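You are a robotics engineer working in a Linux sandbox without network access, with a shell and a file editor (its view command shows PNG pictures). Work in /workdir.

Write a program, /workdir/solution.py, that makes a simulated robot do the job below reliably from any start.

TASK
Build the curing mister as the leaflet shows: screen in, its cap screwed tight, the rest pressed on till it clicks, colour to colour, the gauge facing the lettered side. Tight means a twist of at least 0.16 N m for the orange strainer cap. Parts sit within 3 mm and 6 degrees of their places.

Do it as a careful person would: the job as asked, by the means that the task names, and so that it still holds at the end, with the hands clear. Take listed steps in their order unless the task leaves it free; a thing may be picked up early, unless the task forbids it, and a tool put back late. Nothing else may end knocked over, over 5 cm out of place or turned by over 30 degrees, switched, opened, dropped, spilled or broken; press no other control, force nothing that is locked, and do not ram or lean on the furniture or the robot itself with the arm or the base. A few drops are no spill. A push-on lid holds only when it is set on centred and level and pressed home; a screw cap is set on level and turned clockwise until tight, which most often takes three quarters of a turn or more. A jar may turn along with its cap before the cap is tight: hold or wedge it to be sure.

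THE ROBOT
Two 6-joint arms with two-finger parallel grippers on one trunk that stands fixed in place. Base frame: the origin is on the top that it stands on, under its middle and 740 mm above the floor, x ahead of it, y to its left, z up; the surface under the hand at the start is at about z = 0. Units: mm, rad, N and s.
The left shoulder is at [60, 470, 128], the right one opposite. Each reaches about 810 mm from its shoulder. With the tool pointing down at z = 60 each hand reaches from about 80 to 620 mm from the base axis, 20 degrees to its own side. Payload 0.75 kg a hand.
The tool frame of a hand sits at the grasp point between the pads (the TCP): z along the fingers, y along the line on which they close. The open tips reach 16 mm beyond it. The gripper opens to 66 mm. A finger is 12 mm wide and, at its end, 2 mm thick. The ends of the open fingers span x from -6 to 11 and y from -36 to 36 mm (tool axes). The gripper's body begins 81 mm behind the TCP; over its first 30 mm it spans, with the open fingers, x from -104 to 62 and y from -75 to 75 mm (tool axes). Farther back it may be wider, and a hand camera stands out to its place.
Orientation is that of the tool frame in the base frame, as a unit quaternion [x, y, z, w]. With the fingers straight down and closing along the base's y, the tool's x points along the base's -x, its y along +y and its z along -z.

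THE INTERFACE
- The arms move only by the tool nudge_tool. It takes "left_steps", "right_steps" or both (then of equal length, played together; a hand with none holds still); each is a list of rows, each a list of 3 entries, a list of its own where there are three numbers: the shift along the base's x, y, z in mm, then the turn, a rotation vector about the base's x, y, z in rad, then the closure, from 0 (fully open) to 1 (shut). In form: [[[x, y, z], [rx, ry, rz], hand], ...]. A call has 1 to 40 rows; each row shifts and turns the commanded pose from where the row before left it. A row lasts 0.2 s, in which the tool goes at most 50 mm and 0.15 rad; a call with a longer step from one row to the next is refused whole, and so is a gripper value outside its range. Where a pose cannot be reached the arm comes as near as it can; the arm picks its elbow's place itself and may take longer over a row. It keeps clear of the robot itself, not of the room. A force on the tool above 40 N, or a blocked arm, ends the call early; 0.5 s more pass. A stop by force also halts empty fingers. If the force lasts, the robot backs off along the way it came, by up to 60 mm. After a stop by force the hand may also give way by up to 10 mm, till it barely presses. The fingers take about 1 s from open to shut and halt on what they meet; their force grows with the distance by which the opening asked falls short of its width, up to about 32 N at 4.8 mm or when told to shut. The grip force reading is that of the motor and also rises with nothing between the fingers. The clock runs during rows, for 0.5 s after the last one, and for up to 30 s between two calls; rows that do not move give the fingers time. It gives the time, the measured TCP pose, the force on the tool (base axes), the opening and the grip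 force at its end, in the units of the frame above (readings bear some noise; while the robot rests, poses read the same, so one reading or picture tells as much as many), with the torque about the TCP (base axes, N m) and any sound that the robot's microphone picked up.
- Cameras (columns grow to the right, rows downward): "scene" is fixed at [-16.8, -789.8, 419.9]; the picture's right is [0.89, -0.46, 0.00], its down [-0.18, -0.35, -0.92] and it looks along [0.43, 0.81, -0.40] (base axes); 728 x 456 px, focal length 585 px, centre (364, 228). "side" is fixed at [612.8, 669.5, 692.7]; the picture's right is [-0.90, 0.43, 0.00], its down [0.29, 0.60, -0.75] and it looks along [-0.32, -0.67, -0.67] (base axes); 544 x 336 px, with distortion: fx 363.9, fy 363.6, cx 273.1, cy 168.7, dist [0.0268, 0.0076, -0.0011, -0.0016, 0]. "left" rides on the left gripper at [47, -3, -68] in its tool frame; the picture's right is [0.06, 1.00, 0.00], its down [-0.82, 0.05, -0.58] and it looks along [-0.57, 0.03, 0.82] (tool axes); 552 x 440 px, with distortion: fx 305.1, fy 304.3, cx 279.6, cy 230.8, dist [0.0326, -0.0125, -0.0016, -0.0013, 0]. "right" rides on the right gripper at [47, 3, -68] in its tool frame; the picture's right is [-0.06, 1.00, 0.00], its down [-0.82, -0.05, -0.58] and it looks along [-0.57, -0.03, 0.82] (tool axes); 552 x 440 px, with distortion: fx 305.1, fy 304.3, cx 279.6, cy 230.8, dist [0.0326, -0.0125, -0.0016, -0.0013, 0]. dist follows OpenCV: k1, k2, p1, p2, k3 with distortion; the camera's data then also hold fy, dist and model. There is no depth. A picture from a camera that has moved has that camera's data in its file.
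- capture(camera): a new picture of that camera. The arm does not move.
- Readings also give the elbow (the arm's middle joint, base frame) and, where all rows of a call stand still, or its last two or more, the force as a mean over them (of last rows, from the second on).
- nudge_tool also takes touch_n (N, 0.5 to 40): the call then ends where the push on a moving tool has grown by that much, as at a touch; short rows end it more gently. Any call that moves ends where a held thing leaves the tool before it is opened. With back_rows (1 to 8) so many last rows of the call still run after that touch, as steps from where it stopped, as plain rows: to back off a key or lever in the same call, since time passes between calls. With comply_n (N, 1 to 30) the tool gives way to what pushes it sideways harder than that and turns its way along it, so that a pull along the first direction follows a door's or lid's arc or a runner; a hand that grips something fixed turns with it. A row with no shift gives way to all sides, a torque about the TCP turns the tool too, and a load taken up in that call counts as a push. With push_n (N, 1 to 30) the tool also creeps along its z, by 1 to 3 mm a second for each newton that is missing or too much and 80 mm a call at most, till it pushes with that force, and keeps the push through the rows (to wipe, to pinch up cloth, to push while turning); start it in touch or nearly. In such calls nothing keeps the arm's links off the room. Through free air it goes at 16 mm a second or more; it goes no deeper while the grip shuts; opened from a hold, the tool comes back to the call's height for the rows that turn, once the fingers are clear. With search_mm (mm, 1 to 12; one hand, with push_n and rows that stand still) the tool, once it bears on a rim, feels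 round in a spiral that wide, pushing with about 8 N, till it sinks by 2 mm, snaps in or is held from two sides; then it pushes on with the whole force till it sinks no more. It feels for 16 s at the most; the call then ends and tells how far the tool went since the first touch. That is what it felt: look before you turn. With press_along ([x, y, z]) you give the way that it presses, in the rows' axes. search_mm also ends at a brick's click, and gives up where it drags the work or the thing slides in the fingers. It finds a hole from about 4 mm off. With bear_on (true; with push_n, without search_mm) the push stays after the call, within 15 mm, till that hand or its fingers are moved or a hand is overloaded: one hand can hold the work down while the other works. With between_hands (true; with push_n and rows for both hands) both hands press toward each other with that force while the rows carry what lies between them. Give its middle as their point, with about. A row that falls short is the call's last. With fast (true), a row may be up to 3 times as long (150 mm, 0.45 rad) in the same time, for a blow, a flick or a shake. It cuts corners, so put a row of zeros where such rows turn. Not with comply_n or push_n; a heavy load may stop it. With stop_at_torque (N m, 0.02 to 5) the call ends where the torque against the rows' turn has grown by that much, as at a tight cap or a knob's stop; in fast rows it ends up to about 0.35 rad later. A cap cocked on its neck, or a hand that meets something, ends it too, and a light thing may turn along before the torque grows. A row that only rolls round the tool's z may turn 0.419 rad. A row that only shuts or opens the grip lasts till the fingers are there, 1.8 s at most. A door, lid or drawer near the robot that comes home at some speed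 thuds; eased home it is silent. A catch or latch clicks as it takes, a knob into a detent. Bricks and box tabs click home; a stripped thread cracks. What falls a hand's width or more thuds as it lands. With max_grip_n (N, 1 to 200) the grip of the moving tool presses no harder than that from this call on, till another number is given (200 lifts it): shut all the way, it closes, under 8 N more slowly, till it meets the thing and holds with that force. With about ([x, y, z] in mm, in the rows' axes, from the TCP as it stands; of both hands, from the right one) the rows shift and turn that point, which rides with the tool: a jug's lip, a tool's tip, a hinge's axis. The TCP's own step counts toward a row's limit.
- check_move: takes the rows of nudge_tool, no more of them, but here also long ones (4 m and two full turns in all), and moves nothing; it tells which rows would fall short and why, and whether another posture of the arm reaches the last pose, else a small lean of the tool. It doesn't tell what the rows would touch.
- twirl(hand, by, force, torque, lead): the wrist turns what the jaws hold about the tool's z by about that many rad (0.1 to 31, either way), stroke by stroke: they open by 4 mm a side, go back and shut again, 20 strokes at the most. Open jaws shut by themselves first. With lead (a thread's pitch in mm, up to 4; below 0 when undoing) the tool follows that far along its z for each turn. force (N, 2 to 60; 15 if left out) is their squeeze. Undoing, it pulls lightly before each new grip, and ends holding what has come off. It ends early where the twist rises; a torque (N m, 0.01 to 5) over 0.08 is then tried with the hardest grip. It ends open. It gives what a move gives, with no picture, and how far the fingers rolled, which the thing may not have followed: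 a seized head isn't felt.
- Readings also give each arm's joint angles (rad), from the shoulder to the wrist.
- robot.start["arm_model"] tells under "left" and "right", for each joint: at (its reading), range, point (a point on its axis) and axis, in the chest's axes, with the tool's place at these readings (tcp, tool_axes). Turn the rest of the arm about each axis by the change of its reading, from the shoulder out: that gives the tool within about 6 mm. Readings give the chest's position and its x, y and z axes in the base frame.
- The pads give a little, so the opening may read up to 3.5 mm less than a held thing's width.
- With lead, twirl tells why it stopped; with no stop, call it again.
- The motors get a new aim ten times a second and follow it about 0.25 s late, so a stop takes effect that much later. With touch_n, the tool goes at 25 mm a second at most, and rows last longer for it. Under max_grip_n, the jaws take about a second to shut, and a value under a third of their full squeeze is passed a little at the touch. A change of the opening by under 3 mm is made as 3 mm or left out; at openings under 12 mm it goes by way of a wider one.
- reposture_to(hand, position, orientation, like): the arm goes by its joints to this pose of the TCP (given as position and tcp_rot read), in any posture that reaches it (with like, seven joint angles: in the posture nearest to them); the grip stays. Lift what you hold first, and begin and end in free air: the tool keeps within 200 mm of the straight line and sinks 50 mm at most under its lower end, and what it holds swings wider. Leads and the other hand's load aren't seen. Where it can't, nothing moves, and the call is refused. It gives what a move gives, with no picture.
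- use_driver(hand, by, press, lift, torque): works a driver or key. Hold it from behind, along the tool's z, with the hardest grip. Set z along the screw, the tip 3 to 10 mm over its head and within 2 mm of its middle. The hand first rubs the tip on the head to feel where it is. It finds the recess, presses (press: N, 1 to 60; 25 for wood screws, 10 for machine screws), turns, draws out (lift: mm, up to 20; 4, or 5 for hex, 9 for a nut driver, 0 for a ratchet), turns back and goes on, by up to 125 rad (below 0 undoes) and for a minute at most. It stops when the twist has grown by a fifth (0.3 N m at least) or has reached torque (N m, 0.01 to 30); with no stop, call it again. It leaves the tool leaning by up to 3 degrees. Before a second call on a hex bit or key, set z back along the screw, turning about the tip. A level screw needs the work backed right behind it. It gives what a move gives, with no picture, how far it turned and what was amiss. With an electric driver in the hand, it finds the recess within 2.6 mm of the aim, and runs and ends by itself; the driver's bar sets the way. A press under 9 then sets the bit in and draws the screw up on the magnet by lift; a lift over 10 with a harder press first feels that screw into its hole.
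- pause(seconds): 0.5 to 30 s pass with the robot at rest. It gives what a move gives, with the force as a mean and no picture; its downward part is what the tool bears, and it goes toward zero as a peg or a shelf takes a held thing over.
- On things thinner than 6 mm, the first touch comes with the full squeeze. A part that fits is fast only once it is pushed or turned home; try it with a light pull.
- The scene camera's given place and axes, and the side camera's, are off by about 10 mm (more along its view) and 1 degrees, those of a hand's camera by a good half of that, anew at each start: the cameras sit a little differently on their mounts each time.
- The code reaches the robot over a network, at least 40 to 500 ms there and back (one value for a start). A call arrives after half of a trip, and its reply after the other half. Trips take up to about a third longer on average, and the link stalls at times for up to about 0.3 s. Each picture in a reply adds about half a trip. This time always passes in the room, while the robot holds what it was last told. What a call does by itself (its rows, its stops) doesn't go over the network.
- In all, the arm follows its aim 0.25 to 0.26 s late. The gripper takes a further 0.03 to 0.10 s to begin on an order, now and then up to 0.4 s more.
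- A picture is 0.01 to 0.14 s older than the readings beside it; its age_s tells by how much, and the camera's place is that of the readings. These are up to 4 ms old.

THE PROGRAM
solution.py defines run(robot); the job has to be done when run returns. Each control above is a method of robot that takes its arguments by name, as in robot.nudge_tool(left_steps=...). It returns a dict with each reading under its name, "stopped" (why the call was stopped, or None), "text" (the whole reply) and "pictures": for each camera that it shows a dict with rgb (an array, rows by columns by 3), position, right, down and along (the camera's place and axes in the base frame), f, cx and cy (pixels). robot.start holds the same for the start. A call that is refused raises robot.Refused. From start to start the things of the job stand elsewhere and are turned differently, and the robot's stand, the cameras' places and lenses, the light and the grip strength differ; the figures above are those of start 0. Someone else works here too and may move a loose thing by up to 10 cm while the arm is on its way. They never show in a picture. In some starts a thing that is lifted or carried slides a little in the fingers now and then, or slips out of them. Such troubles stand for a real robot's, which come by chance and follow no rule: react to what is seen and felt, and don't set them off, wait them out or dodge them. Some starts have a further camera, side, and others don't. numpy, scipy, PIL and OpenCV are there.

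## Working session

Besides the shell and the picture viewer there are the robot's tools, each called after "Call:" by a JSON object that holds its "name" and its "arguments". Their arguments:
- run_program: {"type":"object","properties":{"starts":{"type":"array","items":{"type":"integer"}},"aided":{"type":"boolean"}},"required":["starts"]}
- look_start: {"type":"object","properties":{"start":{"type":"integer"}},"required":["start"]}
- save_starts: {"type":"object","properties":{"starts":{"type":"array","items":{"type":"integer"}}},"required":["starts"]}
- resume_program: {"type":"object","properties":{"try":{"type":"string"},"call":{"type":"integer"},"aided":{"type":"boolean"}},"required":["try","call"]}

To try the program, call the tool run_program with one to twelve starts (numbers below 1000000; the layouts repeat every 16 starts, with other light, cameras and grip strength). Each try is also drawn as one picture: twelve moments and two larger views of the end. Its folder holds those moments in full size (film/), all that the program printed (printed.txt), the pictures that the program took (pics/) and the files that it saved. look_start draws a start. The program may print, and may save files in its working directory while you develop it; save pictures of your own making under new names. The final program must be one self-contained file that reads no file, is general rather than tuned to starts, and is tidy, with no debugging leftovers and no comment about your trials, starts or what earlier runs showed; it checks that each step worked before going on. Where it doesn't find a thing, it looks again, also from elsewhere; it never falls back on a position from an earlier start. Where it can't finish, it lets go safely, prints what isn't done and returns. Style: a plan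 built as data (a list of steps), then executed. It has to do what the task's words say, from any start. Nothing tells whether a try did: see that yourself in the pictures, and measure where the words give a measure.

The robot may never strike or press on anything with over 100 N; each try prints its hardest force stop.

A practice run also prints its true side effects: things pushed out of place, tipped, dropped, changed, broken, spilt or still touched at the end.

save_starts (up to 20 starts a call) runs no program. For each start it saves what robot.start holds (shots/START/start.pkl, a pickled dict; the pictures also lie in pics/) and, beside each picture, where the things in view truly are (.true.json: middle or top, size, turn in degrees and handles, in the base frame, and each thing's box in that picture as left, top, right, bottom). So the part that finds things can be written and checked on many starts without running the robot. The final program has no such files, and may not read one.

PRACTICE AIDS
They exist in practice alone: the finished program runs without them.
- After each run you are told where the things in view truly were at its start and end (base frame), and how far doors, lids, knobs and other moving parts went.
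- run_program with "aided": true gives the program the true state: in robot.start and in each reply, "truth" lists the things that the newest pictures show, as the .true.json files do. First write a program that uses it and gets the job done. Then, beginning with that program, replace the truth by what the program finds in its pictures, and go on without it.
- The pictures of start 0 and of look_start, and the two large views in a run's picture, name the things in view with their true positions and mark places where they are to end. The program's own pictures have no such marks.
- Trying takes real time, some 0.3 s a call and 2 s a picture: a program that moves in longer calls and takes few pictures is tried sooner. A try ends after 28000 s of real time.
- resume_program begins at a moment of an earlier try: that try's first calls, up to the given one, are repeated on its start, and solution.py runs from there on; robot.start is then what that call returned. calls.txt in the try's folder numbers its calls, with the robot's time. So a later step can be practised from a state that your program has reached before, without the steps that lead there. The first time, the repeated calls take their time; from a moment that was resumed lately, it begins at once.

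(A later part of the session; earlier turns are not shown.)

```bash
cd /workdir; cat src/10_geometry.py src/20_shapes.py src/25_parts.py
```

```text
"""Builds the curing mister with two arms, guided by the hand cameras.

Poses are 4x4 matrices (mm, base frame). A part's own frame has its origin in the mouth of its
socket and z along its axis, pointing up once it is fitted.
"""
from contextlib import suppress
from dataclasses import dataclass
from functools import cached_property

import cv2
import numpy as np
from scipy.sparse.csgraph import dijkstra
from scipy.spatial import ConvexHull
from scipy.spatial.transform import Rotation

DEG = np.pi / 180
X, Y, Z = 0, 1, 2
RANDOM = np.random.default_rng(1)


# ---------------------------------------------------------------- geometry

def shift(x=0.0, y=0.0, z=0.0):
    """Translation; like the other helpers here it also works on stacks."""
    offset = np.stack(np.broadcast_arrays(x, y, z), -1)
    pose = np.tile(np.eye(4), offset.shape[:-1] + (1, 1))
    pose[..., :3, 3] = offset
    return pose


def turn(axis, angle):
    pose = np.tile(np.eye(4), np.shape(angle) + (1, 1))
    i, j = (axis + 1) % 3, (axis + 2) % 3
    pose[..., i, i] = pose[..., j, j] = np.cos(angle)
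    pose[..., j, i] = np.sin(angle)
    pose[..., i, j] = -np.sin(angle)
    return pose


def frame(rotation, position):
    pose = np.eye(4)
    pose[:3, :3], pose[:3, 3] = rotation, position
    return pose


def inv(pose):
    back = pose.copy()
    back[..., :3, :3] = np.swapaxes(pose[..., :3, :3], -1, -2)
    back[..., :3, 3:] = -back[..., :3, :3] @ pose[..., :3, 3:]
    return back


def rotate(pose, vectors):
    return vectors @ np.swapaxes(pose[..., :3, :3], -1, -2)


def apply(pose, points):
    return rotate(pose, points) + (pose[..., None, :3, 3] if pose.ndim > 2 else pose[:3, 3])


def norm(vectors):
    return np.sqrt((np.asarray(vectors) ** 2).sum(-1))


def unit(vectors):
    return vectors / np.maximum(norm(vectors), 1e-9)[..., None]


def wrap(angle):
    return (angle + np.pi) % (2 * np.pi) - np.pi


def moved(pose, step):
    """The pose shifted by step[:3] and turned about its origin by step[3:], in the outer axes."""
    return frame(cv2.Rodrigues(np.array(step[3:], float))[0] @ pose[:3, :3], pose[:3, 3] + step[:3])


def between(start, end):
    """The step that moves start to end."""
    spin = Rotation.from_matrix(end[:3, :3] @ start[:3, :3].T).as_rotvec()
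    return np.r_[end[:3, 3] - start[:3, 3], spin]


def tilt_of(pose):
    """Angle between the pose's z axis and straight up."""
    return np.arccos(np.clip(pose[..., 2, 2], -1, 1))


def heading(vector):
    return np.arctan2(vector[..., 1], vector[..., 0])


# ---------------------------------------------------------------- arm kinematics

UPPER_ARM, FOREARM, HAND, ELBOW_CRANK = 305.9, 300.0, 199.7, 0.196
SIDES = {"left": -1, "right": 1}
JOINT_LOW = np.array([-2.2, -1.5, 0.65, -1.9, 0.22, -2.85])
JOINT_HIGH = np.array([2.9, 1.15, 2.85, 1.9, 2.10, 2.85])


def shoulder(side):
    return np.array([60.0, -470.0 * side, 128.0])


def links(side, joints):
    """Frames of the elbow, the wrist and the tool."""
    q = np.moveaxis(joints, -1, 0)
    waist = shift(*shoulder(side)) @ turn(Z, side * q[0])
    elbow = waist @ turn(Y, q[1] + ELBOW_CRANK) @ shift(z=UPPER_ARM) @ turn(Y, q[2] - ELBOW_CRANK)
    wrist = elbow @ shift(z=FOREARM) @ turn(Z, side * q[3]) @ turn(Y, q[4])
    return elbow, wrist, wrist @ turn(Z, side * q[5]) @ shift(z=HAND)


def forward(side, joints):
    return links(side, joints)[2]


def inverse(side, tool):
    """Joint angles for a tool pose; out of reach, those of the stretched arm."""
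    wrist = tool[..., :3, 3] - HAND * tool[..., :3, 2] - shoulder(side)
    cosine = (norm(wrist) ** 2 - UPPER_ARM ** 2 - FOREARM ** 2) / (2 * UPPER_ARM * FOREARM)
    bend = np.arccos(np.clip(cosine, -1, 1))
    lift = (np.arctan2(norm(wrist[..., :2]), wrist[..., 2])
            - np.arctan2(FOREARM * np.sin(bend), UPPER_ARM + FOREARM * np.cos(bend)))
    rest = turn(Y, -lift - bend) @ turn(Z, -heading(wrist)) @ tool
    return np.stack([side * heading(wrist), lift - ELBOW_CRANK, bend + ELBOW_CRANK,
                     side * heading(rest[..., :2, 2]), tilt_of(rest),
                     side * np.arctan2(rest[..., 2, 1], -rest[..., 2, 0])], -1)


def within_limits(joints, margin=0.0):
    return ((joints > JOINT_LOW + margin) & (joints < JOINT_HIGH - margin)).all(-1)


def jacobian(side, joints):
    tool = forward(side, joints)
    return np.array([between(tool, other) for other in forward(side, joints + 1e-5 * np.eye(6))]).T / 1e-5
# ---------------------------------------------------------------- shapes

MATERIALS = ["other", "red", "yellow", "green", "blue", "orange", "black", "white", "steel", "mesh",
             "brass", "block", "wood", "finger"]


def cone(material, low, high, radius, top_radius=None, at=(0, 0, 0), axis=(0, 0, 1)):
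    """A cylinder or cut cone: base point, axis, length, both radii, material."""
    return np.r_[np.add(at, np.multiply(axis, low)), axis, high - low, radius, top_radius or radius,
                 MATERIALS.index(material)]


class Shape:
    """A solid made of cones and convex hulls, with sample points on its edges and faces."""

    def __init__(self, cones=(), hulls=(), edge_step=1.5, face_step=4.0):
        self.cones = np.array(cones, float).reshape(-1, 10)
        self.hulls = [(MATERIALS.index(material), ConvexHull(corners)) for material, corners in hulls]
        self.planes = [np.unique(hull.equations.round(5), axis=0) for _, hull in self.hulls]
        self.edge_step, self.face_step = edge_step, face_step

    @staticmethod
    def _ring(axis, radius, step):
        angles = np.linspace(0, 2 * np.pi, max(8, int(2 * np.pi * radius / step)), endpoint=False)[:, None]
        first = unit(np.cross(axis, [1, 0.1, 0]))
        return np.cos(angles) * first + np.sin(angles) * np.cross(axis, first)

    @cached_property
    def creases(self):
        """Rows of point and direction along all sharp edges."""
        rows = []
        for piece in self.cones:
            base, axis = piece[:3], piece[3:6]
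            for height, radius in ((0, piece[7]), (piece[6], piece[8])):
                ring = self._ring(axis, radius, self.edge_step)
                rows.append(np.c_[base + axis * height + radius * ring, np.cross(axis, ring)])
        for _, hull in self.hulls:
            for face, corner in np.ndindex(hull.neighbors.shape):
                other = hull.neighbors[face, corner]
                if other > face and hull.equations[face, :3] @ hull.equations[other, :3] < 0.9999:
                    start, end = hull.points[np.delete(hull.simplices[face], corner)]
                    count = int(norm(end - start) / (2 * self.edge_step)) + 1
                    points = start + (end - start) * (np.arange(count)[:, None] + 0.5) / count
                    rows.append(np.c_[points, np.tile(unit(end - start), (count, 1))])
        return np.vstack(rows)

    def outline(self, eye):
        """The creases and the cones' flanks as seen from a point in the shape's frame."""
        rows = [self.creases]
        for piece in self.cones:
            base, axis, length, radius = piece[:3], piece[3:6], piece[6], piece[7]
            slope, height = (piece[8] - radius) / length, (eye - base) @ axis
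            across = eye - base - height * axis
            cosine = (radius + slope * height) / (norm(across) + 1e-9)
            count = int(length / self.edge_step * 1.5)
            if abs(cosine) < 0.98 and count > 1:
                heights = (np.arange(count)[:, None] + 0.5) / count * length
                for sine in np.sqrt(1 - cosine ** 2) * np.array([-1, 1]):
                    out = unit(across) * cosine + np.cross(axis, unit(across)) * sine
                    rows.append(np.c_[base + axis * heights + out * (radius + slope * heights),
                                      np.tile(unit(axis + slope * out), (count, 1))])
        return np.hsplit(np.vstack(rows), 2)

    @cached_property
    def skin(self):
        """Points, normals, areas and materials of samples of the outer surface."""
        rows, step = [], self.face_step

        def add(points, normals, area, material):
            rows.append(np.c_[points, np.broadcast_to(normals, points.shape),
                              np.tile([area / len(points), material], (len(points), 1))])

        for piece in self.cones:
            base, axis, (length, low, high, material) = piece[:3], piece[3:6], piece[6:]
            count = max(1, round(length / step))
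            for share in (np.arange(count) + 0.5) / count:
                radius = low + share * (high - low)
                ring = self._ring(axis, radius, step * 1.3)
                add(base + axis * share * length + ring * radius, unit(ring + axis * (low - high) / length),
                    2 * np.pi * radius * np.hypot(length, low - high) / count, material)
            for height, radius, way in ((0, low, -1), (length, high, 1)):
                count = max(1, round(radius / step))
                for inner in (np.arange(count) + 0.5) / count * radius:
                    add(base + axis * height + inner * self._ring(axis, inner, step * 1.3), way * axis,
                        2 * np.pi * inner * radius / count, material)
        for material, hull in self.hulls:
            for corners, plane in zip(hull.points[hull.simplices], hull.equations):
                area = norm(np.cross(corners[1] - corners[0], corners[2] - corners[0])) / 2
                if area > step ** 2:
                    add(RANDOM.dirichlet([1, 1, 1], int(area / step ** 2 / 3) + 1) @ corners, plane[:3], area, material)
        rows = np.vstack(rows)
        rows = rows[~self.contains(rows[:, :3] + 0.3 * rows[:, 3:6])]
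        return rows[:, :3], rows[:, 3:6], rows[:, 6], rows[:, 7].astype(int)

    @cached_property
    def convex_pieces(self):
        """Corner points of each convex piece."""
        rings = [self._ring(piece[3:6], 1, 0.4) for piece in self.cones]
        return [np.vstack([piece[:3] + ring * piece[7], piece[:3] + piece[3:6] * piece[6] + ring * piece[8]])
                for piece, ring in zip(self.cones, rings)] + [hull.points for _, hull in self.hulls]

    def contains(self, points):
        inside = np.zeros(len(points), bool)
        for piece in self.cones:
            height = (points - piece[:3]) @ piece[3:6]
            radius = piece[7] + (piece[8] - piece[7]) * height / piece[6]
            inside |= (height > 0) & (height < piece[6]) & (norm(points - piece[:3]) ** 2 < radius ** 2 + height ** 2)
        for planes in self.planes:
            inside |= (points @ planes[:, :3].T + planes[:, 3] < 0).all(1)
        return inside


def cast(scene, rays):
    """Depth, material and scene index of what unit rays from the origin hit in [(shape, pose)]."""
    depth, material, item = np.full(len(rays), np.inf), np.zeros(len(rays), int), np.full(len(rays), -1)
    cones = np.vstack([np.c_[apply(pose, shape.cones[:, :3]), rotate(pose, shape.cones[:, 3:6]),
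                             shape.cones[:, 6:], np.full(len(shape.cones), index)]
                       for index, (shape, pose) in enumerate(scene)])
    middle = cones[:, :3] + cones[:, 3:6] * cones[:, 6:7] / 2
    bound = norm(middle) ** 2 - cones[:, 6] ** 2 / 4 - cones[:, 7:9].max(1) ** 2
    which, ray = np.nonzero(middle @ rays.T > np.sqrt(np.maximum(bound, 0))[:, None])
    cones, way = cones[which], rays[ray]
    base, axis, length = cones[:, :3], cones[:, 3:6], cones[:, 6]
    along, offset = (way * axis).sum(1) + 1e-12, (base * axis).sum(1)
    slope = (cones[:, 8] - cones[:, 7]) / length
    radius = cones[:, 7] - slope * offset
    a = 1 - along ** 2 * (1 + slope ** 2) + 1e-12
    b = along * offset - (way * base).sum(1) - radius * slope * along
    square = b ** 2 - a * (norm(base) ** 2 - offset ** 2 - radius ** 2)
    first, second = (-b - np.sqrt(abs(square))) / a, (-b + np.sqrt(abs(square))) / a
    caps = np.array([offset, offset + length]) / along
    near = np.maximum(np.where((a > 0) | (slope * along > 0), first, -np.inf), caps.min(0))
    far = np.minimum(np.where((a > 0) | (slope * along <= 0), second, np.inf), caps.max(0))
    hits = np.nonzero((square > 0) & (near < far) & (near > 0))[0]
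    hits = hits[np.argsort(-near[hits])]
    depth[ray[hits]], material[ray[hits]], item[ray[hits]] = near[hits], cones[hits, 9], cones[hits, 10]
    for index, (shape, pose) in enumerate(scene):
        for (hull_material, _), planes in zip(shape.hulls, shape.planes):
            normals = rotate(pose, planes[:, :3])
            facing = normals @ rays.T + 1e-12
            reach = (normals @ pose[:3, 3] - planes[:, 3])[:, None] / facing
            near, far = np.where(facing < 0, reach, -np.inf).max(0), np.where(facing > 0, reach, np.inf).min(0)
            hits = (near < far) & (near > 0) & (near < depth)
            depth[hits], material[hits], item[hits] = near[hits], hull_material, index
    return depth, material, item


def finger_shape(side):
    """One finger in the tool frame, with the gripper shut."""
    tip = [(7.4, 17), (-2.5, 17), (1.3, -1)]
    profiles = [tip + [(15.7, -25), (5.7, -25)], [(15.7, -25), (5.7, -25), (8.8, -42), (18.2, -38)],
                [(18.2, -38), (8.8, -42), (18, -51), (24.9, -45), (26.2, -51), (21.7, -57), (17, -55)],
                [(2.5, 17)] + tip[1:] + [(-17.6, -48.3), (-26.3, -48.3)],
                [(-17.6, -48.3), (-26.3, -48.3), (-31, -62), (-23, -62)],
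                [(21.7, -57), (17, -55), (-25, -60), (-25, -75), (18, -75)]]
    return Shape(hulls=[("finger", [(x, side * (PAD_SLOPE * (FINGER_TIP - z) + thickness), z) for x, z in profile
                                    for thickness in (0, min(20, 1.9 + 0.44 * (FINGER_TIP - z)))])
                        for profile in profiles], edge_step=0.6)


FINGER_TIP, PAD_SLOPE, PAD = 17.0, 0.102, np.array([2.5, 0, 11])
FINGERS = {side: finger_shape(side) for side in (1, -1)}


def finger_outline(width):
    """Points and directions along the finger edges that stand out against any background."""
    points, ways = [], []
    for side in (1, -1):
        def corner(x, z, outer=False):
            back = FINGER_TIP - z
            return np.array([x, side * (width / 2 + (1.9 + 0.442 * back if outer else PAD_SLOPE * back)), z])

        for start, end, way, shares in ((corner(7.4, 17), corner(-2.5, 17), -1, np.linspace(0.2, 0.8, 8)),
                                        (corner(-2.5, 17), corner(-25.1, -45), -1, np.linspace(0.04, 0.9, 25)),
                                        (corner(7.4, 17, True), corner(15.8, -25, True), 1, np.linspace(0.04, 0.9, 25))):
            points.append(start + (end - start) * shares[:, None])
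            ways.append(np.tile(unit(end - start) * way * side, (len(shares), 1)))
    return np.vstack(points), np.vstack(ways)


def finger_scene(tool, width):
    return [(shape, tool @ shift(y=side * width / 2)) for side, shape in FINGERS.items()]
# ---------------------------------------------------------------- the board, the block and the parts

BOARD_TOP, BOARD_HALF = 12.0, np.array([165, 420])
PEGS = [(62, y) for y in (-365, -295, -225, 235, 320)]
BLOCK_TOP, BLOCK_HALF, WASHER, SPIGOT_LENGTH = 37.0, np.array([150, 55]), 3.0, 10.5
WELL, WELL_TOP = (-116, 24), 22.0
SPIGOTS = {"gauge": (-46, 30, 4.9, "steel"), "drain cap": (-119, -36, 3.9, "black"), "hose tail": (-51, -31, 4.9, "blue"),
           "red riser": (14, 30, 4.9, "red"), "yellow riser": (67, 30, 4.9, "yellow"), "green riser": (120, 30, 4.9, "green"),
           "red knob": (14, -31, 3.9, "red"), "yellow knob": (67, -31, 3.9, "yellow"), "green knob": (120, -31, 3.9, "green")}


def slab(half, profile):
    return [(sx * (half[0] - inset), sy * (half[1] - inset), z) for sx in (-1, 1) for sy in (-1, 1) for inset, z in profile]


def block_shape(fitted=()):
    """The block and the parts on it. The origin is the middle of the top face; the lettered side faces -y."""
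    cones = [cone("brass", 0, WELL_TOP, 16.4, at=WELL + (0,))]
    hulls = [("block", slab(BLOCK_HALF, ((2, 0), (0, -2), (0, -23.5), (1.5, -25))))]
    for x, y, radius, colour in SPIGOTS.values():
        cones.append(cone("brass", WASHER, WASHER + SPIGOT_LENGTH, radius, at=(x, y, 0)))
        if colour == "steel":
            hulls.append((colour, [(x + 12.4 * np.cos(a), y + 12.4 * np.sin(a), z)
                                   for a in np.arange(6) * 60 * DEG for z in (0, WASHER)]))
        else:
            cones.append(cone(colour, 0, WASHER, 12.45, at=(x, y, 0)))
    for part in fitted:
        cones += list(part.shape.cones + np.r_[part.seat, np.zeros(7)])
    return Shape(cones, hulls, edge_step=2.2, face_step=7.0)


BOARD = Shape([cone("wood", 0, 12, 4.5, at=peg + (0,)) for peg in PEGS],
              [("wood", slab(BOARD_HALF, ((1, 0), (0, -1), (0, -BOARD_TOP))))], edge_step=4.0, face_step=18.0)


@dataclass(frozen=True)
class Hold:
    """Where the pads go: at a height and half a width apart, along y turned by spin about z and then by slant about x.

    A makeshift hold only serves to get a part out of a tight place.
    """
    height: float
    radius: float
    spin: float = 0.0
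    slant: float = 0.0
    makeshift: bool = False


@dataclass(eq=False)
class Part:
    """seat: where its origin belongs on the block; entry: how far above that it first meets its spigot or well.

    ledge: the height at which shut fingers can bear on it; lying: its tilt when it lies; bore: its socket's radius.
    """
    name: str
    shape: Shape
    colours: tuple
    length: float
    holds: list
    seat: tuple
    ledge: float = 0.0
    entry: float = SPIGOT_LENGTH
    lying: float = 90 * DEG
    bore: float = 0.0
    round: bool = True
    reversible: bool = False
    stands_on_head: bool = False
    confirmed: bool = False
    pose: np.ndarray = None
    held: bool = False
    fitted: bool = False

    def middle(self, pose=None):
        pose = self.pose if pose is None else pose
        return pose[..., :3, 3] + pose[..., :3, 2] * self.length / 2


def make_parts():
    """All the parts by name, those that are hardest to mistake first."""
    def on_spigot(name, height=0.0):
        return SPIGOTS[name][:2] + (WASHER + height,)

    def makeshift(*rows):
        return [Hold(*row, makeshift=True) for row in rows]

    def by_its_ends(length):
        return makeshift((length / 2, length / 2, 0, 90))

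    risers, knobs, nozzles = [], [], []
    for colour, length in (("red", 78), ("yellow", 103), ("green", 128)):
        riser = [cone(colour, 0, 17.4, 10.45), cone(colour, 17.4, 18.2, 10.45, 9.6), cone("white", 18.2, length - 14, 6.95),
                 cone("white", length - 14, length - 9.8, 8.8), cone("brass", length - 9.8, length - 0.5, 3.9)]
        knob = [cone(colour, 0, 13.4, 8.9), cone(colour, 13.4, 15.3, 8.9, 14.2), cone(colour, 15.3, 25.9, 14.2),
                cone(colour, 25.9, 26.9, 14.2, 13.2)]
        nozzle = [cone(colour, 0, 19.2, 9.5), cone(colour, 19.2, 23, 9.5, 5), cone("brass", 23, 28, 4.45, 3.6)]
        risers.append(Part(colour + " riser", Shape(riser, face_step=5.0), (colour,), length,
                           [Hold(13, 10.5)] + makeshift((34, 7), (length - 26, 7)), on_spigot(colour + " riser"), 18, lying=91.3 * DEG))
        knobs.append(Part(colour + " knob", Shape(knob), (colour,), 27, [Hold(20.5, 14.2)] + by_its_ends(27),
                          on_spigot(colour + " knob"), 27, lying=93 * DEG, stands_on_head=True))
        nozzles.append(Part(colour + " nozzle", Shape(nozzle, face_step=3.5), (colour,), 28, [Hold(11, 9.5)] + by_its_ends(28),
                            on_spigot(colour + " riser", length - 10), 20, entry=10))
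    dial = dict(at=(0, 0, 40), axis=(0, 1, 0))
    gauge = [cone("steel", 0, 17.3, 10.45), cone("steel", 17.3, 21, 4.2), cone("black", -8.8, 9.7, 19.85, **dial),
             cone("white", -9.9, -8.8, 17.5, **dial)]
    gauge_holds = [Hold(40, 20, 90), Hold(40, 20, -90), Hold(40, 9.3), Hold(40, 9.3, 180)] + makeshift(
        *[(height, radius, spin, slant) for spin in (-90, 90)
          for height, radius, slant in ((9, 10.5, 0), (40, 20, -45), (40, 20, -23), (40, 20, 23), (40, 20, 45))])
    tail = [cone("blue", 0, 17.5, 10.45), cone("blue", 17.5, 25, 8.5, 6.4)] + [cone("blue", z, z + 7, 7.6, 6.4) for z in (25, 32, 39)]
    screen = [cone("white", 0, 3.9, 11.3), cone("mesh", 3.9, 38.1, 10.85), cone("white", 38.1, 42, 11.3)]
    others = [Part("strainer cap", Shape([cone("orange", 0, 38.9, 20.7), cone("orange", 38.9, 41.5, 20.7, 17.7)], face_step=6.0),
                   ("orange",), 42, [Hold(30, 20.7)] + makeshift((19, 20.7), (9, 20.7)), WELL + (8,), entry=WELL_TOP - 8, bore=17),
              Part("gauge", Shape(gauge, face_step=5.0), ("black", "steel"), 60, gauge_holds,
                   on_spigot("gauge"), 60, lying=92 * DEG, round=False),
              Part("hose tail", Shape(tail), ("blue",), 46, [Hold(13.5, 10.5)] + makeshift((33, 7.5)) + by_its_ends(46),
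                   on_spigot("hose tail"), 17.5, lying=96 * DEG),
              Part("screen", Shape(screen), ("white", "mesh"), 42, [Hold(33, 11)] + makeshift((21, 11)) + by_its_ends(42),
                   WELL + (0,), entry=WELL_TOP, reversible=True),
              Part("drain cap", Shape([cone("black", 0, 18.5, 9.47), cone("black", 18.5, 19.9, 9.47, 8.4)], face_step=3.0),
                   ("black",), 20, [Hold(12, 9.45)] + by_its_ends(20), on_spigot("drain cap"), 20, bore=4.3)]
    return {part.name: part for part in risers + knobs + nozzles + others}
```

```bash
cd /workdir; cat src/30_colours.py src/35_vision.py src/38_room.py
```

```text
# ---------------------------------------------------------------- pictures

# The materials' colours as mixtures over log(red / green), log(blue / green) and log(contrast):
# material, share, mean, lower triangle of the covariance's root. "wood" and "other" are the background.
COLOURS = [
    ("wood", 0.500, (0.27, -0.22, -0.01), (0.031, -0.015, 0.030, -0.017, 0.003, 0.120)),
    ("other", 0.250, (-0.05, -0.22, 0.03), (0.029, 0.007, 0.034, 0.002, 0.010, 0.130)),
    ("other", 0.240, (0.04, -0.03, 0.02), (0.030, -0.005, 0.030, 0.000, 0.000, 0.150)),
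    ("other", 0.010, (0.10, -0.19, 0.07), (0.051, -0.009, 0.067, -0.059, 0.255, 0.254)),
    ("red", 0.798, (0.83, -0.15, 0.06), (0.158, -0.036, 0.040, -0.086, 0.046, 0.213)),
    ("red", 0.202, (0.99, -0.24, -0.39), (0.096, -0.004, 0.055, -0.025, 0.148, 0.308)),
    ("yellow", 0.412, (0.22, -0.90, 0.30), (0.048, -0.042, 0.133, -0.091, 0.003, 0.260)),
    ("yellow", 0.354, (0.27, -1.15, -0.02), (0.048, -0.030, 0.135, -0.181, -0.022, 0.318)),
    ("yellow", 0.233, (0.10, -0.61, 0.38), (0.073, -0.123, 0.143, 0.042, -0.021, 0.208)),
    ("green", 0.805, (-0.46, -0.44, 0.07), (0.094, 0.064, 0.047, 0.086, 0.075, 0.218)),
    ("green", 0.182, (-0.41, -0.54, -0.58), (0.117, 0.032, 0.052, -0.018, 0.117, 0.288)),
    ("blue", 1.000, (-0.36, 0.41, 0.04), (0.081, -0.035, 0.037, 0.020, -0.017, 0.257)),
    ("orange", 0.611, (0.52, -0.76, -0.03), (0.057, -0.082, 0.110, -0.123, -0.061, 0.330)),
    ("orange", 0.389, (0.44, -0.61, 0.29), (0.082, -0.068, 0.102, -0.019, 0.056, 0.192)),
    ("black", 0.836, (0.05, -0.03, -0.30), (0.035, -0.006, 0.033, -0.055, 0.044, 0.257)),
    ("black", 0.164, (0.16, -0.12, -1.07), (0.059, -0.035, 0.045, -0.067, 0.026, 0.235)),
    ("white", 0.609, (0.05, -0.07, 0.49), (0.043, -0.029, 0.049, -0.100, 0.110, 0.264)),
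    ("white", 0.308, (0.06, -0.08, 0.41), (0.044, -0.031, 0.051, -0.118, 0.127, 0.267)),
    ("white", 0.083, (0.08, -0.12, 0.18), (0.040, -0.009, 0.044, -0.037, 0.086, 0.235)),
    ("steel", 1.000, (0.07, -0.07, 0.27), (0.042, -0.018, 0.040, -0.138, 0.101, 0.310)),
    ("mesh", 0.250, (0.03, -0.02, 0.25), (0.039, -0.012, 0.035, 0.000, 0.000, 0.330)),
    ("mesh", 0.500, (0.18, -0.14, -0.44), (0.057, -0.040, 0.041, -0.130, 0.060, 0.201)),
    ("mesh", 0.250, (0.05, -0.04, -0.28), (0.039, -0.012, 0.035, -0.041, 0.011, 0.217)),
    ("brass", 0.818, (0.23, -0.68, -0.01), (0.052, -0.060, 0.091, -0.039, 0.078, 0.316)),
    ("brass", 0.143, (0.10, -0.25, 0.42), (0.074, -0.097, 0.103, -0.205, 0.106, 0.236)),
    ("brass", 0.038, (0.26, -0.63, -0.39), (0.239, -0.164, 0.288, 0.025, 0.019, 0.245)),
    ("block", 0.948, (-0.09, 0.02, 0.11), (0.039, -0.007, 0.031, -0.013, 0.014, 0.217)),
    ("block", 0.052, (0.02, -0.05, -0.46), (0.069, -0.028, 0.038, -0.003, 0.014, 0.246)),
]
COLOUR_LOW, COLOUR_STEP, COLOUR_CELLS = np.array([-1.1, -1.8, -2.0]), np.array([0.025, 0.025, 0.125]), (104, 104, 30)


def colour_cells(features):
    cells = ((features - COLOUR_LOW.astype(np.float32)) / COLOUR_STEP.astype(np.float32)).astype(np.int32)
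    return np.ravel_multi_index(np.moveaxis(cells, -1, 0), COLOUR_CELLS, mode="clip")


def colour_tables():
    """Per colour cell: how common it is, and the evidence for each material. The last cell is 'unseen'."""
    grid = COLOUR_LOW + COLOUR_STEP * (np.indices(COLOUR_CELLS).reshape(3, -1).T + 0.5)
    density = np.zeros((len(grid), len(MATERIALS)), np.float32)
    for material, weight, mean, (aa, ba, bb, ca, cb, cc) in COLOURS:
        root = np.array([[aa, 0, 0], [ba, bb, 0], [ca, cb, cc]])
        distance = norm((grid - mean) @ np.linalg.inv(root).T) ** 2
        density[:, MATERIALS.index(material)] += weight / (aa * bb * cc) * (1 + distance / 12) ** -7.5
    shares = np.where(np.isin(MATERIALS, ["other", "wood"]), 1, 0.02).astype(np.float32)
    overall = density @ shares + 0.01
    evidence = np.clip(np.log(density / (overall[:, None] - density * (shares == 1)) + 1e-9) / 2, -1, 1)
    return np.log(overall), np.pad(evidence, ((0, 1), (0, 0)))


COMMONNESS, EVIDENCE = colour_tables()
UNSEEN = len(COMMONNESS)


class View:
    """An undistorted hand-camera picture, with the camera's pose and the fingers that block it."""

    def __init__(self, picture):
        size, distortion = picture["rgb"].shape[1::-1], np.array(picture.get("dist", np.zeros(5)), float)
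        lens = np.array([[picture["f"], 0, picture["cx"]], [0, picture.get("fy", picture["f"]), picture["cy"]], [0, 0, 1]])
        ideal = cv2.getOptimalNewCameraMatrix(lens, distortion, size, 0)[0]
        self.size, self.focal, self.centre = np.array(size), ideal.diagonal()[:2], ideal[:2, 2]
        maps = cv2.initUndistortRectifyMap(lens, distortion, None, ideal, size, cv2.CV_32FC1)
        self.rgb = cv2.remap(picture["rgb"].astype(np.float32), *maps, cv2.INTER_LINEAR, borderMode=cv2.BORDER_REPLICATE)
        left, _, right = np.linalg.svd(np.c_[picture["right"], picture["down"], picture["along"]])
        self.reported = self.camera = frame(left @ right, picture["position"])
        self.blockers = []

    def pixels(self, points):
        """Where points given in the camera's frame appear."""
        return points[..., :2] / np.maximum(points[..., 2:], 1) * self.focal + self.centre

    def rays(self, pixels):
        return unit(np.concatenate([(pixels - self.centre) / self.focal, np.ones(pixels.shape[:-1] + (1,))], -1))

    def shows(self, pixels, margin=6):
        return ((pixels > margin) & (pixels < self.size - 1 - margin)).all(-1)

    def sample(self, pixels):
        return cv2.remap(self.rgb, pixels.astype(np.float32), None, cv2.INTER_LINEAR, borderMode=cv2.BORDER_REPLICATE)

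    def silhouette(self, scene, grow):
        """Mask of the pixels covered by [(shape, pose in the camera's frame)]."""
        mask = np.zeros(self.rgb.shape[:2], np.uint8)
        for shape, pose in scene:
            for corners in shape.convex_pieces:
                points = apply(pose, corners)
                if points[:, 2].max() > 10:
                    pixels = np.clip(self.pixels(points), -9000, 9000).round().astype(np.int32)
                    cv2.fillConvexPoly(mask, cv2.convexHull(pixels), 1)
        return cv2.dilate(mask, np.ones((2 * grow + 1,) * 2, np.uint8)) > 0

    def colours(self, hidden):
        """Each pixel's two log colour ratios, less the picture's cast, and log brightness against its surroundings."""
        rgb = cv2.GaussianBlur(self.rgb, (0, 0), 0.7) + np.float32(10)
        grey = rgb.mean(2)
        small = np.where(hidden, np.median(grey[~hidden]), grey)[4::8, 4::8].clip(0, 255).astype(np.uint8)
        window = int(np.clip(8 * self.focal[0] / max(self.camera[2, 3], 1), 6, 24)) * 2 + 1
        around = cv2.resize(cv2.medianBlur(small, window).astype(np.float32), grey.shape[::-1])
        features = np.log(np.dstack([rgb[..., 0] / rgb[..., 1], rgb[..., 2] / rgb[..., 1], grey / around]))
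        some = features[::11, ::11][~hidden[::11, ::11]]
        casts = np.stack(np.meshgrid(*[np.arange(-7, 8) * 0.02] * 2, [0.0]), -1).reshape(-1, 1, 3)
        fits = COMMONNESS[colour_cells(some - casts)].mean(1) - (norm(casts[:, 0]) / 0.2) ** 2
        return features - casts[fits.argmax(), 0].astype(np.float32)

    @cached_property
    def cells(self):
        hidden = self.silhouette(self.blockers, 3)
        cells = colour_cells(self.colours(hidden))
        cells[hidden] = cells[[0, -1]] = cells[:, [0, -1]] = UNSEEN
        return cells

    def cells_at(self, pixels, cells=None):
        column, row = np.moveaxis(np.clip(pixels + 0.5, 0, self.size - 1).astype(np.int32), -1, 0)
        return (self.cells if cells is None else cells)[row, column]


def agreement(shape, poses, view, cells=None):
    """For each pose: the seen area of the shape (mm^2) and that area weighted by colour evidence."""
    points, normals, areas, materials = shape.skin
    poses = inv(view.camera) @ poses
    points, normals = apply(poses, points), rotate(poses, normals)
    seen = view.cells_at(view.pixels(points), cells)
    areas = areas * np.maximum(-(points * normals).sum(-1) / norm(points), 0) * (seen != UNSEEN)
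    return areas.sum(-1), (areas * EVIDENCE[seen, materials]).sum(-1)


def visible_edges(view, scene):
    """Edge points of scene[0] that part two materials: points, outward image normals, inner material."""
    shape, pose = scene[0]
    points, ways = shape.outline(inv(pose)[:3, 3])
    placed = apply(pose, points)
    keep = view.shows(view.pixels(placed)) & (placed[:, 2] > 15)
    points, placed, pixels = points[keep], placed[keep], view.pixels(placed[keep])
    normals = unit(view.pixels(placed + 0.1 * rotate(pose, ways[keep])) - pixels)[:, ::-1] * [1, -1]
    rays = view.rays(np.vstack([pixels + normals * offset for offset in (0, -0.4, 0.4, -2, 2)]))
    depth, material, item = (values.reshape(5, -1) for values in cast(scene, rays))
    keep = ((depth[0] > norm(placed) - 0.5) & (material[1] != material[2])
            & (material[1] == material[3]) & (material[2] == material[4]))
    flip = (item[1] != 0) & (item[2] == 0)
    normals[flip] *= -1
    return points[keep], normals[keep], np.where(flip, material[2], material[1])[keep]


def find_edges(view, pixels, normals, inner, reach):
    """Offset along each normal to the likeliest edge, and its weight."""
    offsets = np.arange(-reach - 2.5, reach + 2.51, 0.5)
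    line = pixels[:, None] + normals[:, None] * offsets[:, None]
    profile = sum(view.sample(line + side * normals[:, None, ::-1] * [1, -1]) for side in (-1, 0, 1)) / 3
    logs = np.log(profile + 12)
    logs -= 0.7 * logs.mean(2, keepdims=True)
    strength, contrast = norm(profile[:, 7:-3] - profile[:, 3:-7]), norm(logs[:, 7:-3] - logs[:, 3:-7])
    evidence = EVIDENCE[view.cells_at(line), inner[:, None]]
    peaks = np.zeros(strength.shape, bool)
    peaks[:, 1:-1] = (strength[:, 1:-1] >= strength[:, 2:]) & (strength[:, 1:-1] > strength[:, :-2])
    offsets = offsets[5:-5]
    score = (peaks * np.minimum(contrast, 0.3) * np.exp(-0.5 * (offsets / reach) ** 2)
             * np.exp(0.5 * (evidence[:, :-10] - evidence[:, 10:])))
    rows, best = np.arange(len(pixels)), np.clip(score.argmax(1), 1, len(offsets) - 2)
    before, top, after = (strength[rows, best + step] for step in (-1, 0, 1))
    fine = np.clip(0.5 * (before - after) / (before - 2 * top + after - 1e-9), -1, 1)
    return offsets[best] + 0.5 * fine, (score[rows, best] > 0.04) * np.minimum(top / 20, 1)


def edge_rows(view, points, normals, pivot):
    """How far each edge point moves along its normal (px) per step about the pivot; all in the camera's frame."""
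    scaled = normals * view.focal / points[:, 2:]
    rows = np.c_[scaled, -(scaled * points[:, :2]).sum(1) / points[:, 2]]
    return np.c_[rows, np.cross(points - pivot, rows)]


def stiffness(spread, axes=np.eye(4)):
    """Information matrix of a pose from its spreads (3 in mm, 3 in degrees) along the given axes."""
    both = np.kron(np.eye(2), axes[:3, :3])
    return both @ np.diag((np.array(spread) * [1, 1, 1, DEG, DEG, DEG]) ** -2.0) @ both.T


@dataclass
class Fit:
    pose: np.ndarray
    information: np.ndarray
    support: float
    count: int


def fit_edges(shape, pose, views, prior, others=(), reaches=(5, 3, 2), anchor=None, play=0.01):
    """Refines a pose on the edges in the views.

    The prior ties it to the anchor, the others may hide it, and each view may be off by `play` pixels.
    """
    anchor, slips = pose if anchor is None else anchor, np.zeros(2 * len(views))
    ties = np.diag(np.r_[np.zeros(6), np.full(len(slips), play ** -2.0)])
    ties[:6, :6] = prior
    for reach in reaches:
        matches = []
        for index, view in enumerate(views):
            to_camera = inv(view.camera)
            scene = [(thing, to_camera @ place) for thing, place in [(shape, pose), *others]] + view.blockers
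            points, normals, inner = visible_edges(view, scene)
            if len(points):
                pixels = view.pixels(apply(scene[0][1], points)) + slips[2 * index:][:2]
                offsets, weights = find_edges(view, pixels, normals, inner, reach)
                matches.append((view, points, normals, np.kron(np.eye(len(views))[index], normals),
                                pixels + normals * offsets[:, None], weights))
        if not matches:
            return Fit(pose, np.zeros((6, 6)), 0.0, 0)
        weights = np.concatenate([match[-1] for match in matches])
        for _ in range(4):
            rows, misses = [], []
            for view, points, normals, slip_rows, found, _ in matches:
                seen = inv(view.camera) @ pose
                placed = apply(seen, points)
                own_rows = edge_rows(view, placed, normals, seen[:3, 3]).reshape(-1, 3) @ view.camera[:3, :3].T
                rows.append(np.hstack([own_rows.reshape(-1, 6), slip_rows]))
                misses.append(((found - view.pixels(placed)) * normals).sum(1) - slip_rows @ slips)
            rows, misses = np.vstack(rows), np.concatenate(misses)
            weighted = rows.T * weights / (1 + (misses / max(0.5, reach / 4)) ** 2)
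            step = np.linalg.solve(weighted @ rows + ties, weighted @ misses + ties @ np.r_[between(pose, anchor), -slips])
            pose, slips = moved(pose, step[:6]), slips + step[6:]
    return Fit(pose, (weighted @ rows)[:6, :6], np.mean((weights > 0.4) & (abs(misses) < 1)), len(misses))


def finger_edges(view, tool, width):
    """The fingers' outline: points in the tool frame, their pixels and outward image normals."""
    points, ways = finger_outline(width)
    pixels = view.pixels(apply(tool, points))
    return points, pixels, unit(view.pixels(apply(tool, points + 0.1 * ways)) - pixels)[..., ::-1] * [1, -1]


def fit_mount(views, widths, mount):
    """The camera's pose in the tool frame, from the dark fingers' outlines; None if they aren't found."""
    start = inv(mount)
    grid = np.stack(np.meshgrid(np.arange(-18, 19, 2), np.arange(-18, 19, 2), np.arange(-27, 28, 3)), -1).reshape(-1, 3)
    tools, scores = shift(*grid.T) @ start, 0
    for view, width in zip(views, widths):
        _, pixels, normals = finger_edges(view, tools, width)
        inside, outside = (view.sample(pixels + side * normals).mean(2) for side in (-5, 5))
        scores += (np.clip(np.log((outside + 8) / (inside + 8)), 0, 0.7) * (inside < 80) * view.shows(pixels)).sum(1)
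    tool, prior = tools[scores.argmax()], stiffness((4, 4, 7, 0.7, 0.7, 0.7))
    for reach in (9, 6, 4, 3, 2, 2):
        lines = []
        for view, width in zip(views, widths):
            points, pixels, normals = finger_edges(view, tool, width)
            offsets = np.arange(-reach - 1, reach + 1.01, 0.25)
            grey = view.sample(pixels[:, None] + normals[:, None] * offsets[:, None]).mean(2)
            rise = (grey[:, 8:] - grey[:, :-8]) * (grey[:, :-8] < grey.min(1, keepdims=True) * 2 + 40)
            keep = view.shows(pixels, 8) & (rise.max(1) > 10)
            found = pixels + normals * offsets[4:-4][rise.argmax(1), None]
            lines.append((view, points[keep], normals[keep], found[keep]))
        for _ in range(6):
            rows = np.vstack([edge_rows(view, apply(tool, points), normals, tool[:3, 3]) for view, points, normals, _ in lines])
            misses = np.concatenate([((found - view.pixels(apply(tool, points))) * normals).sum(1)
                                     for view, points, normals, found in lines])
            weighted = rows.T / (max(0.4, reach / 5) ** 2 + misses ** 2)
            tool = moved(tool, np.linalg.solve(weighted @ rows + prior, weighted @ misses + prior @ between(tool, start)))
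    return inv(tool) if np.sum(abs(misses) < 0.7) > 70 * len(views) else None
# ---------------------------------------------------------------- the room, as obstacles

TABLE_USED = 570.0  # To either side of the robot; beyond it lie other people's things.


def solid(pose, half, radius=0.0):
    """A box with these half sizes, widened in x and y by a radius; without width that is a cylinder."""
    return np.r_[inv(pose)[:3].ravel(), half, radius]


def frame_along(axis, position):
    across = unit(np.cross([0.3, 0.5, 0.81], axis))
    return frame(np.c_[across, np.cross(axis, across), axis], position)


def cylinders(shape, pose):
    """Solids that enclose the shape's cones."""
    return [solid(pose @ frame_along(piece[3:6], piece[:3] + piece[3:6] * piece[6] / 2), (0, 0, piece[6] / 2), piece[7:9].max())
            for piece in shape.cones]


def distances(solids, points):
    """Signed distance from each point to each solid."""
    solids = solids.astype(np.float32)
    x, y, z = (abs(points.astype(np.float32) @ solids[:, 4 * i:4 * i + 3].T + solids[:, 4 * i + 3]) - solids[:, 12 + i]
               for i in range(3))
    across = np.hypot(np.maximum(x, 0), np.maximum(y, 0)) + np.minimum(np.maximum(x, y), 0) - solids[:, 15]
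    return np.hypot(np.maximum(across, 0), np.maximum(z, 0)) + np.minimum(np.maximum(across, z), 0)


def clearance(solids, centres, radii, enough=30.0):
    """For each set of spheres, its distance from the solids, counted up to `enough`."""
    solids, least = np.array(solids), np.full(len(centres), enough)
    for group in np.array_split(np.arange(len(radii)), -(-len(radii) // 8)):
        points = centres[:, group]
        middle = points.mean(1)
        extent = (norm(points - middle[:, None]) + radii[group]).max(1)
        near = distances(solids, middle) < (extent + least)[:, None]
        for index in np.nonzero(near.any(0))[0]:
            rows = near[:, index]
            gaps = distances(solids[index:index + 1], points[rows].reshape(-1, 3)).reshape(-1, len(group)) - radii[group]
            least[rows] = np.minimum(least[rows], gaps.min(1))
    return least


def gripper_spheres(width):
    """Rows of centre and radius in the tool frame: the fingers, and the rest with some margin."""
    fingers, rest = [], [(53, 0, -82, 15), (38, 0, -97, 15), (20, 0, -85, 17), (-20, 0, -85, 17), (-7, 0, -120, 40),
                         (-7, 0, -155, 42), (0, 0, -195, 44), (0, 0, -225, 42), (-50, 0, -122, 21)]
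    for side in (-1, 1):
        for back in (1.2, 5, 10, 17, 26, 37, 50):
            radius = min(10, 1 + 0.22 * back)
            fingers += [(x, side * (width / 2 + PAD_SLOPE * back + radius), FINGER_TIP - back, radius)
                        for x in np.linspace(-2.5 - 0.365 * back + 0.7 * radius, 7.4 + 0.22 * back - 0.7 * radius, 3)]
        rest += [(x, side * (width / 2 + 18), -62, 16) for x in (-13, 12)] + [(-97, side * 10, -122, 21), (-75, side * 10, -110, 21)]
        rest += [(x, side * y, -85, 19) for x in (-8, 8) for y in (14, 39, 64)]
    return np.array(fingers), np.array(rest, float)


def foot_room(side, joints):
    """About how far the hand is from the zone around the arm's foot that the robot keeps it out of."""
    foot, spheres = shift(*shoulder(side)[:2]), np.array([(0, 0, -29, 49), (0, 0, -90, 70), (-100, 0, -115, 20)], float)
    return clearance([solid(foot, (0, 0, 45), 100), solid(foot, (0, 0, 134), 24)],
                     apply(forward(side, joints), spheres[:, :3]), spheres[:, 3], 100.0)


def shape_spheres(shape, pose):
    """Spheres that roughly fill the shape."""
    rows = []
    for piece in shape.cones:
        radius, length = piece[7:9].max(), piece[6]
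        inset = min(0.6 * radius, length / 2)
        for height in np.linspace(inset, length - inset, int((length - 2 * inset) / radius + 1.9)) if length > 5 else ():
            rows.append([*apply(pose, piece[:3] + piece[3:6] * height), radius])
    return np.array(rows)


class Room:
    """What is known of the things on the table."""

    def __init__(self, calibration):
        self.calibration, self.parts = calibration, make_parts()
        self.board, self.assembly = None, block_shape()

    @property
    def block(self):
        return self.calibration.block

    def seat(self, part, block=None):
        return (self.block if block is None else block) @ shift(*part.seat)

    def on_spigot(self, part, pose):
        """Whether the part, at this pose, only needs pressing down."""
        miss = between(self.seat(part), pose)
        askew = tilt_of(pose) if part.round else norm(miss[3:])
        return part.ledge > 0 and norm(miss[:2]) < 3 and miss[2] < part.entry - 2 and askew < 6 * DEG

    def set_fitted(self, part, fitted):
        part.fitted, part.pose = fitted, None
        self.assembly = block_shape([other for other in self.parts.values() if other.fitted])

    def loose(self, but=None):
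        return [part for part in self.parts.values() if part.pose is not None and part is not but]

    def scene(self, near, but=None):
        """The things that can hide what is at a point."""
        return [(self.assembly, self.block)] * bool(norm(self.block[:3, 3] - near) < 300) + [
            (part.shape, part.pose) for part in self.loose(but) if norm(part.middle() - near) < 60 + part.length]

    def floors(self):
        board = [] if self.board is None else [solid(self.board @ shift(z=-BOARD_TOP), (*BOARD_HALF, BOARD_TOP))]
        return [solid(shift(z=-50), (3000, 3000, 50))] + board

    def things(self, but=None):
        """The robot's fixed parts and all that has been found, with room for what has not."""
        found = [solid(shift(z=50), (0, 0, 55), 55), solid(shift(-20, 20, 400), (0, 0, 400), 65)]
        for side in SIDES.values():
            foot = shift(*shoulder(side)[:2])
            found += [solid(foot, (0, 0, 22), 108), solid(foot, (0, 0, 330), 66),
                      solid(shift(y=side * (TABLE_USED + 540)), (2000, 500, 100))]
        if self.board is None:
            return found + [solid(shift(450), (350, 600, 140)), solid(shift(700), (130, 400, 310))]
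        leaflet = self.board @ shift(180, 0, -BOARD_TOP) @ turn(Y, 30 * DEG) @ shift(40, 0, 150)
        found += [solid(leaflet, (43, 218, 165)), solid(self.board @ shift(450), (70, 2000, 2000)),
                  solid(self.block @ shift(z=-13), (*BLOCK_HALF, 13))]
        unseen = [part.length for part in self.parts.values()
                  if part.pose is None and part.length > 70 and not (part.fitted or part.held)]
        found += [solid(self.board @ shift(*peg), (0, 0, max(unseen + [12])), 5 + 6 * bool(unseen)) for peg in PEGS]
        return found + cylinders(self.assembly, self.block) + [
            piece for part in self.loose(but) for piece in cylinders(part.shape, part.pose)]

    def beyond_board(self, points):
        """How far the points are outside the board's outline; negative inside."""
        return (abs(apply(inv(self.board), points)[..., :2]) - BOARD_HALF).max(-1)

    def beyond_block(self, points):
        return (abs(apply(inv(self.block), points)[..., :2]) - BLOCK_HALF).max(-1)

    def ground(self, points):
        return np.where(self.beyond_block(points) < 0, BLOCK_TOP, BOARD_TOP * (self.beyond_board(points) < 0))

    def gap(self, part, poses):
        """How far the part hovers over what it would rest on."""
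        cones = part.shape.cones
        ends = apply(poses, np.vstack([cones[:, :3] + cones[:, 3:6] * cones[:, 6:7] * share for share in (0, 0.5, 1)]))
        radii = np.r_[cones[:, 7], cones[:, 7:9].mean(1), cones[:, 8]]
        slants = np.tile(norm(rotate(poses, cones[:, 3:6])[..., :2]), 3)
        return (ends[..., 2] - radii * slants - self.ground(ends)).min(-1)

    def in_work_area(self, points):
        """True around the board, off the robot's feet and the leaflet."""
        x, y = np.moveaxis(apply(inv(self.board), points)[..., :2], -1, 0)
        feet = np.minimum(*[norm(points[..., :2] - shoulder(side)[:2]) for side in SIDES.values()])
        return ((self.beyond_board(points) < 190) & (feet > 105) & (norm(points[..., :2]) > 50)
                & (abs(points[..., 1]) < TABLE_USED) & ~((x > 182) & (abs(y) < 212)))
```

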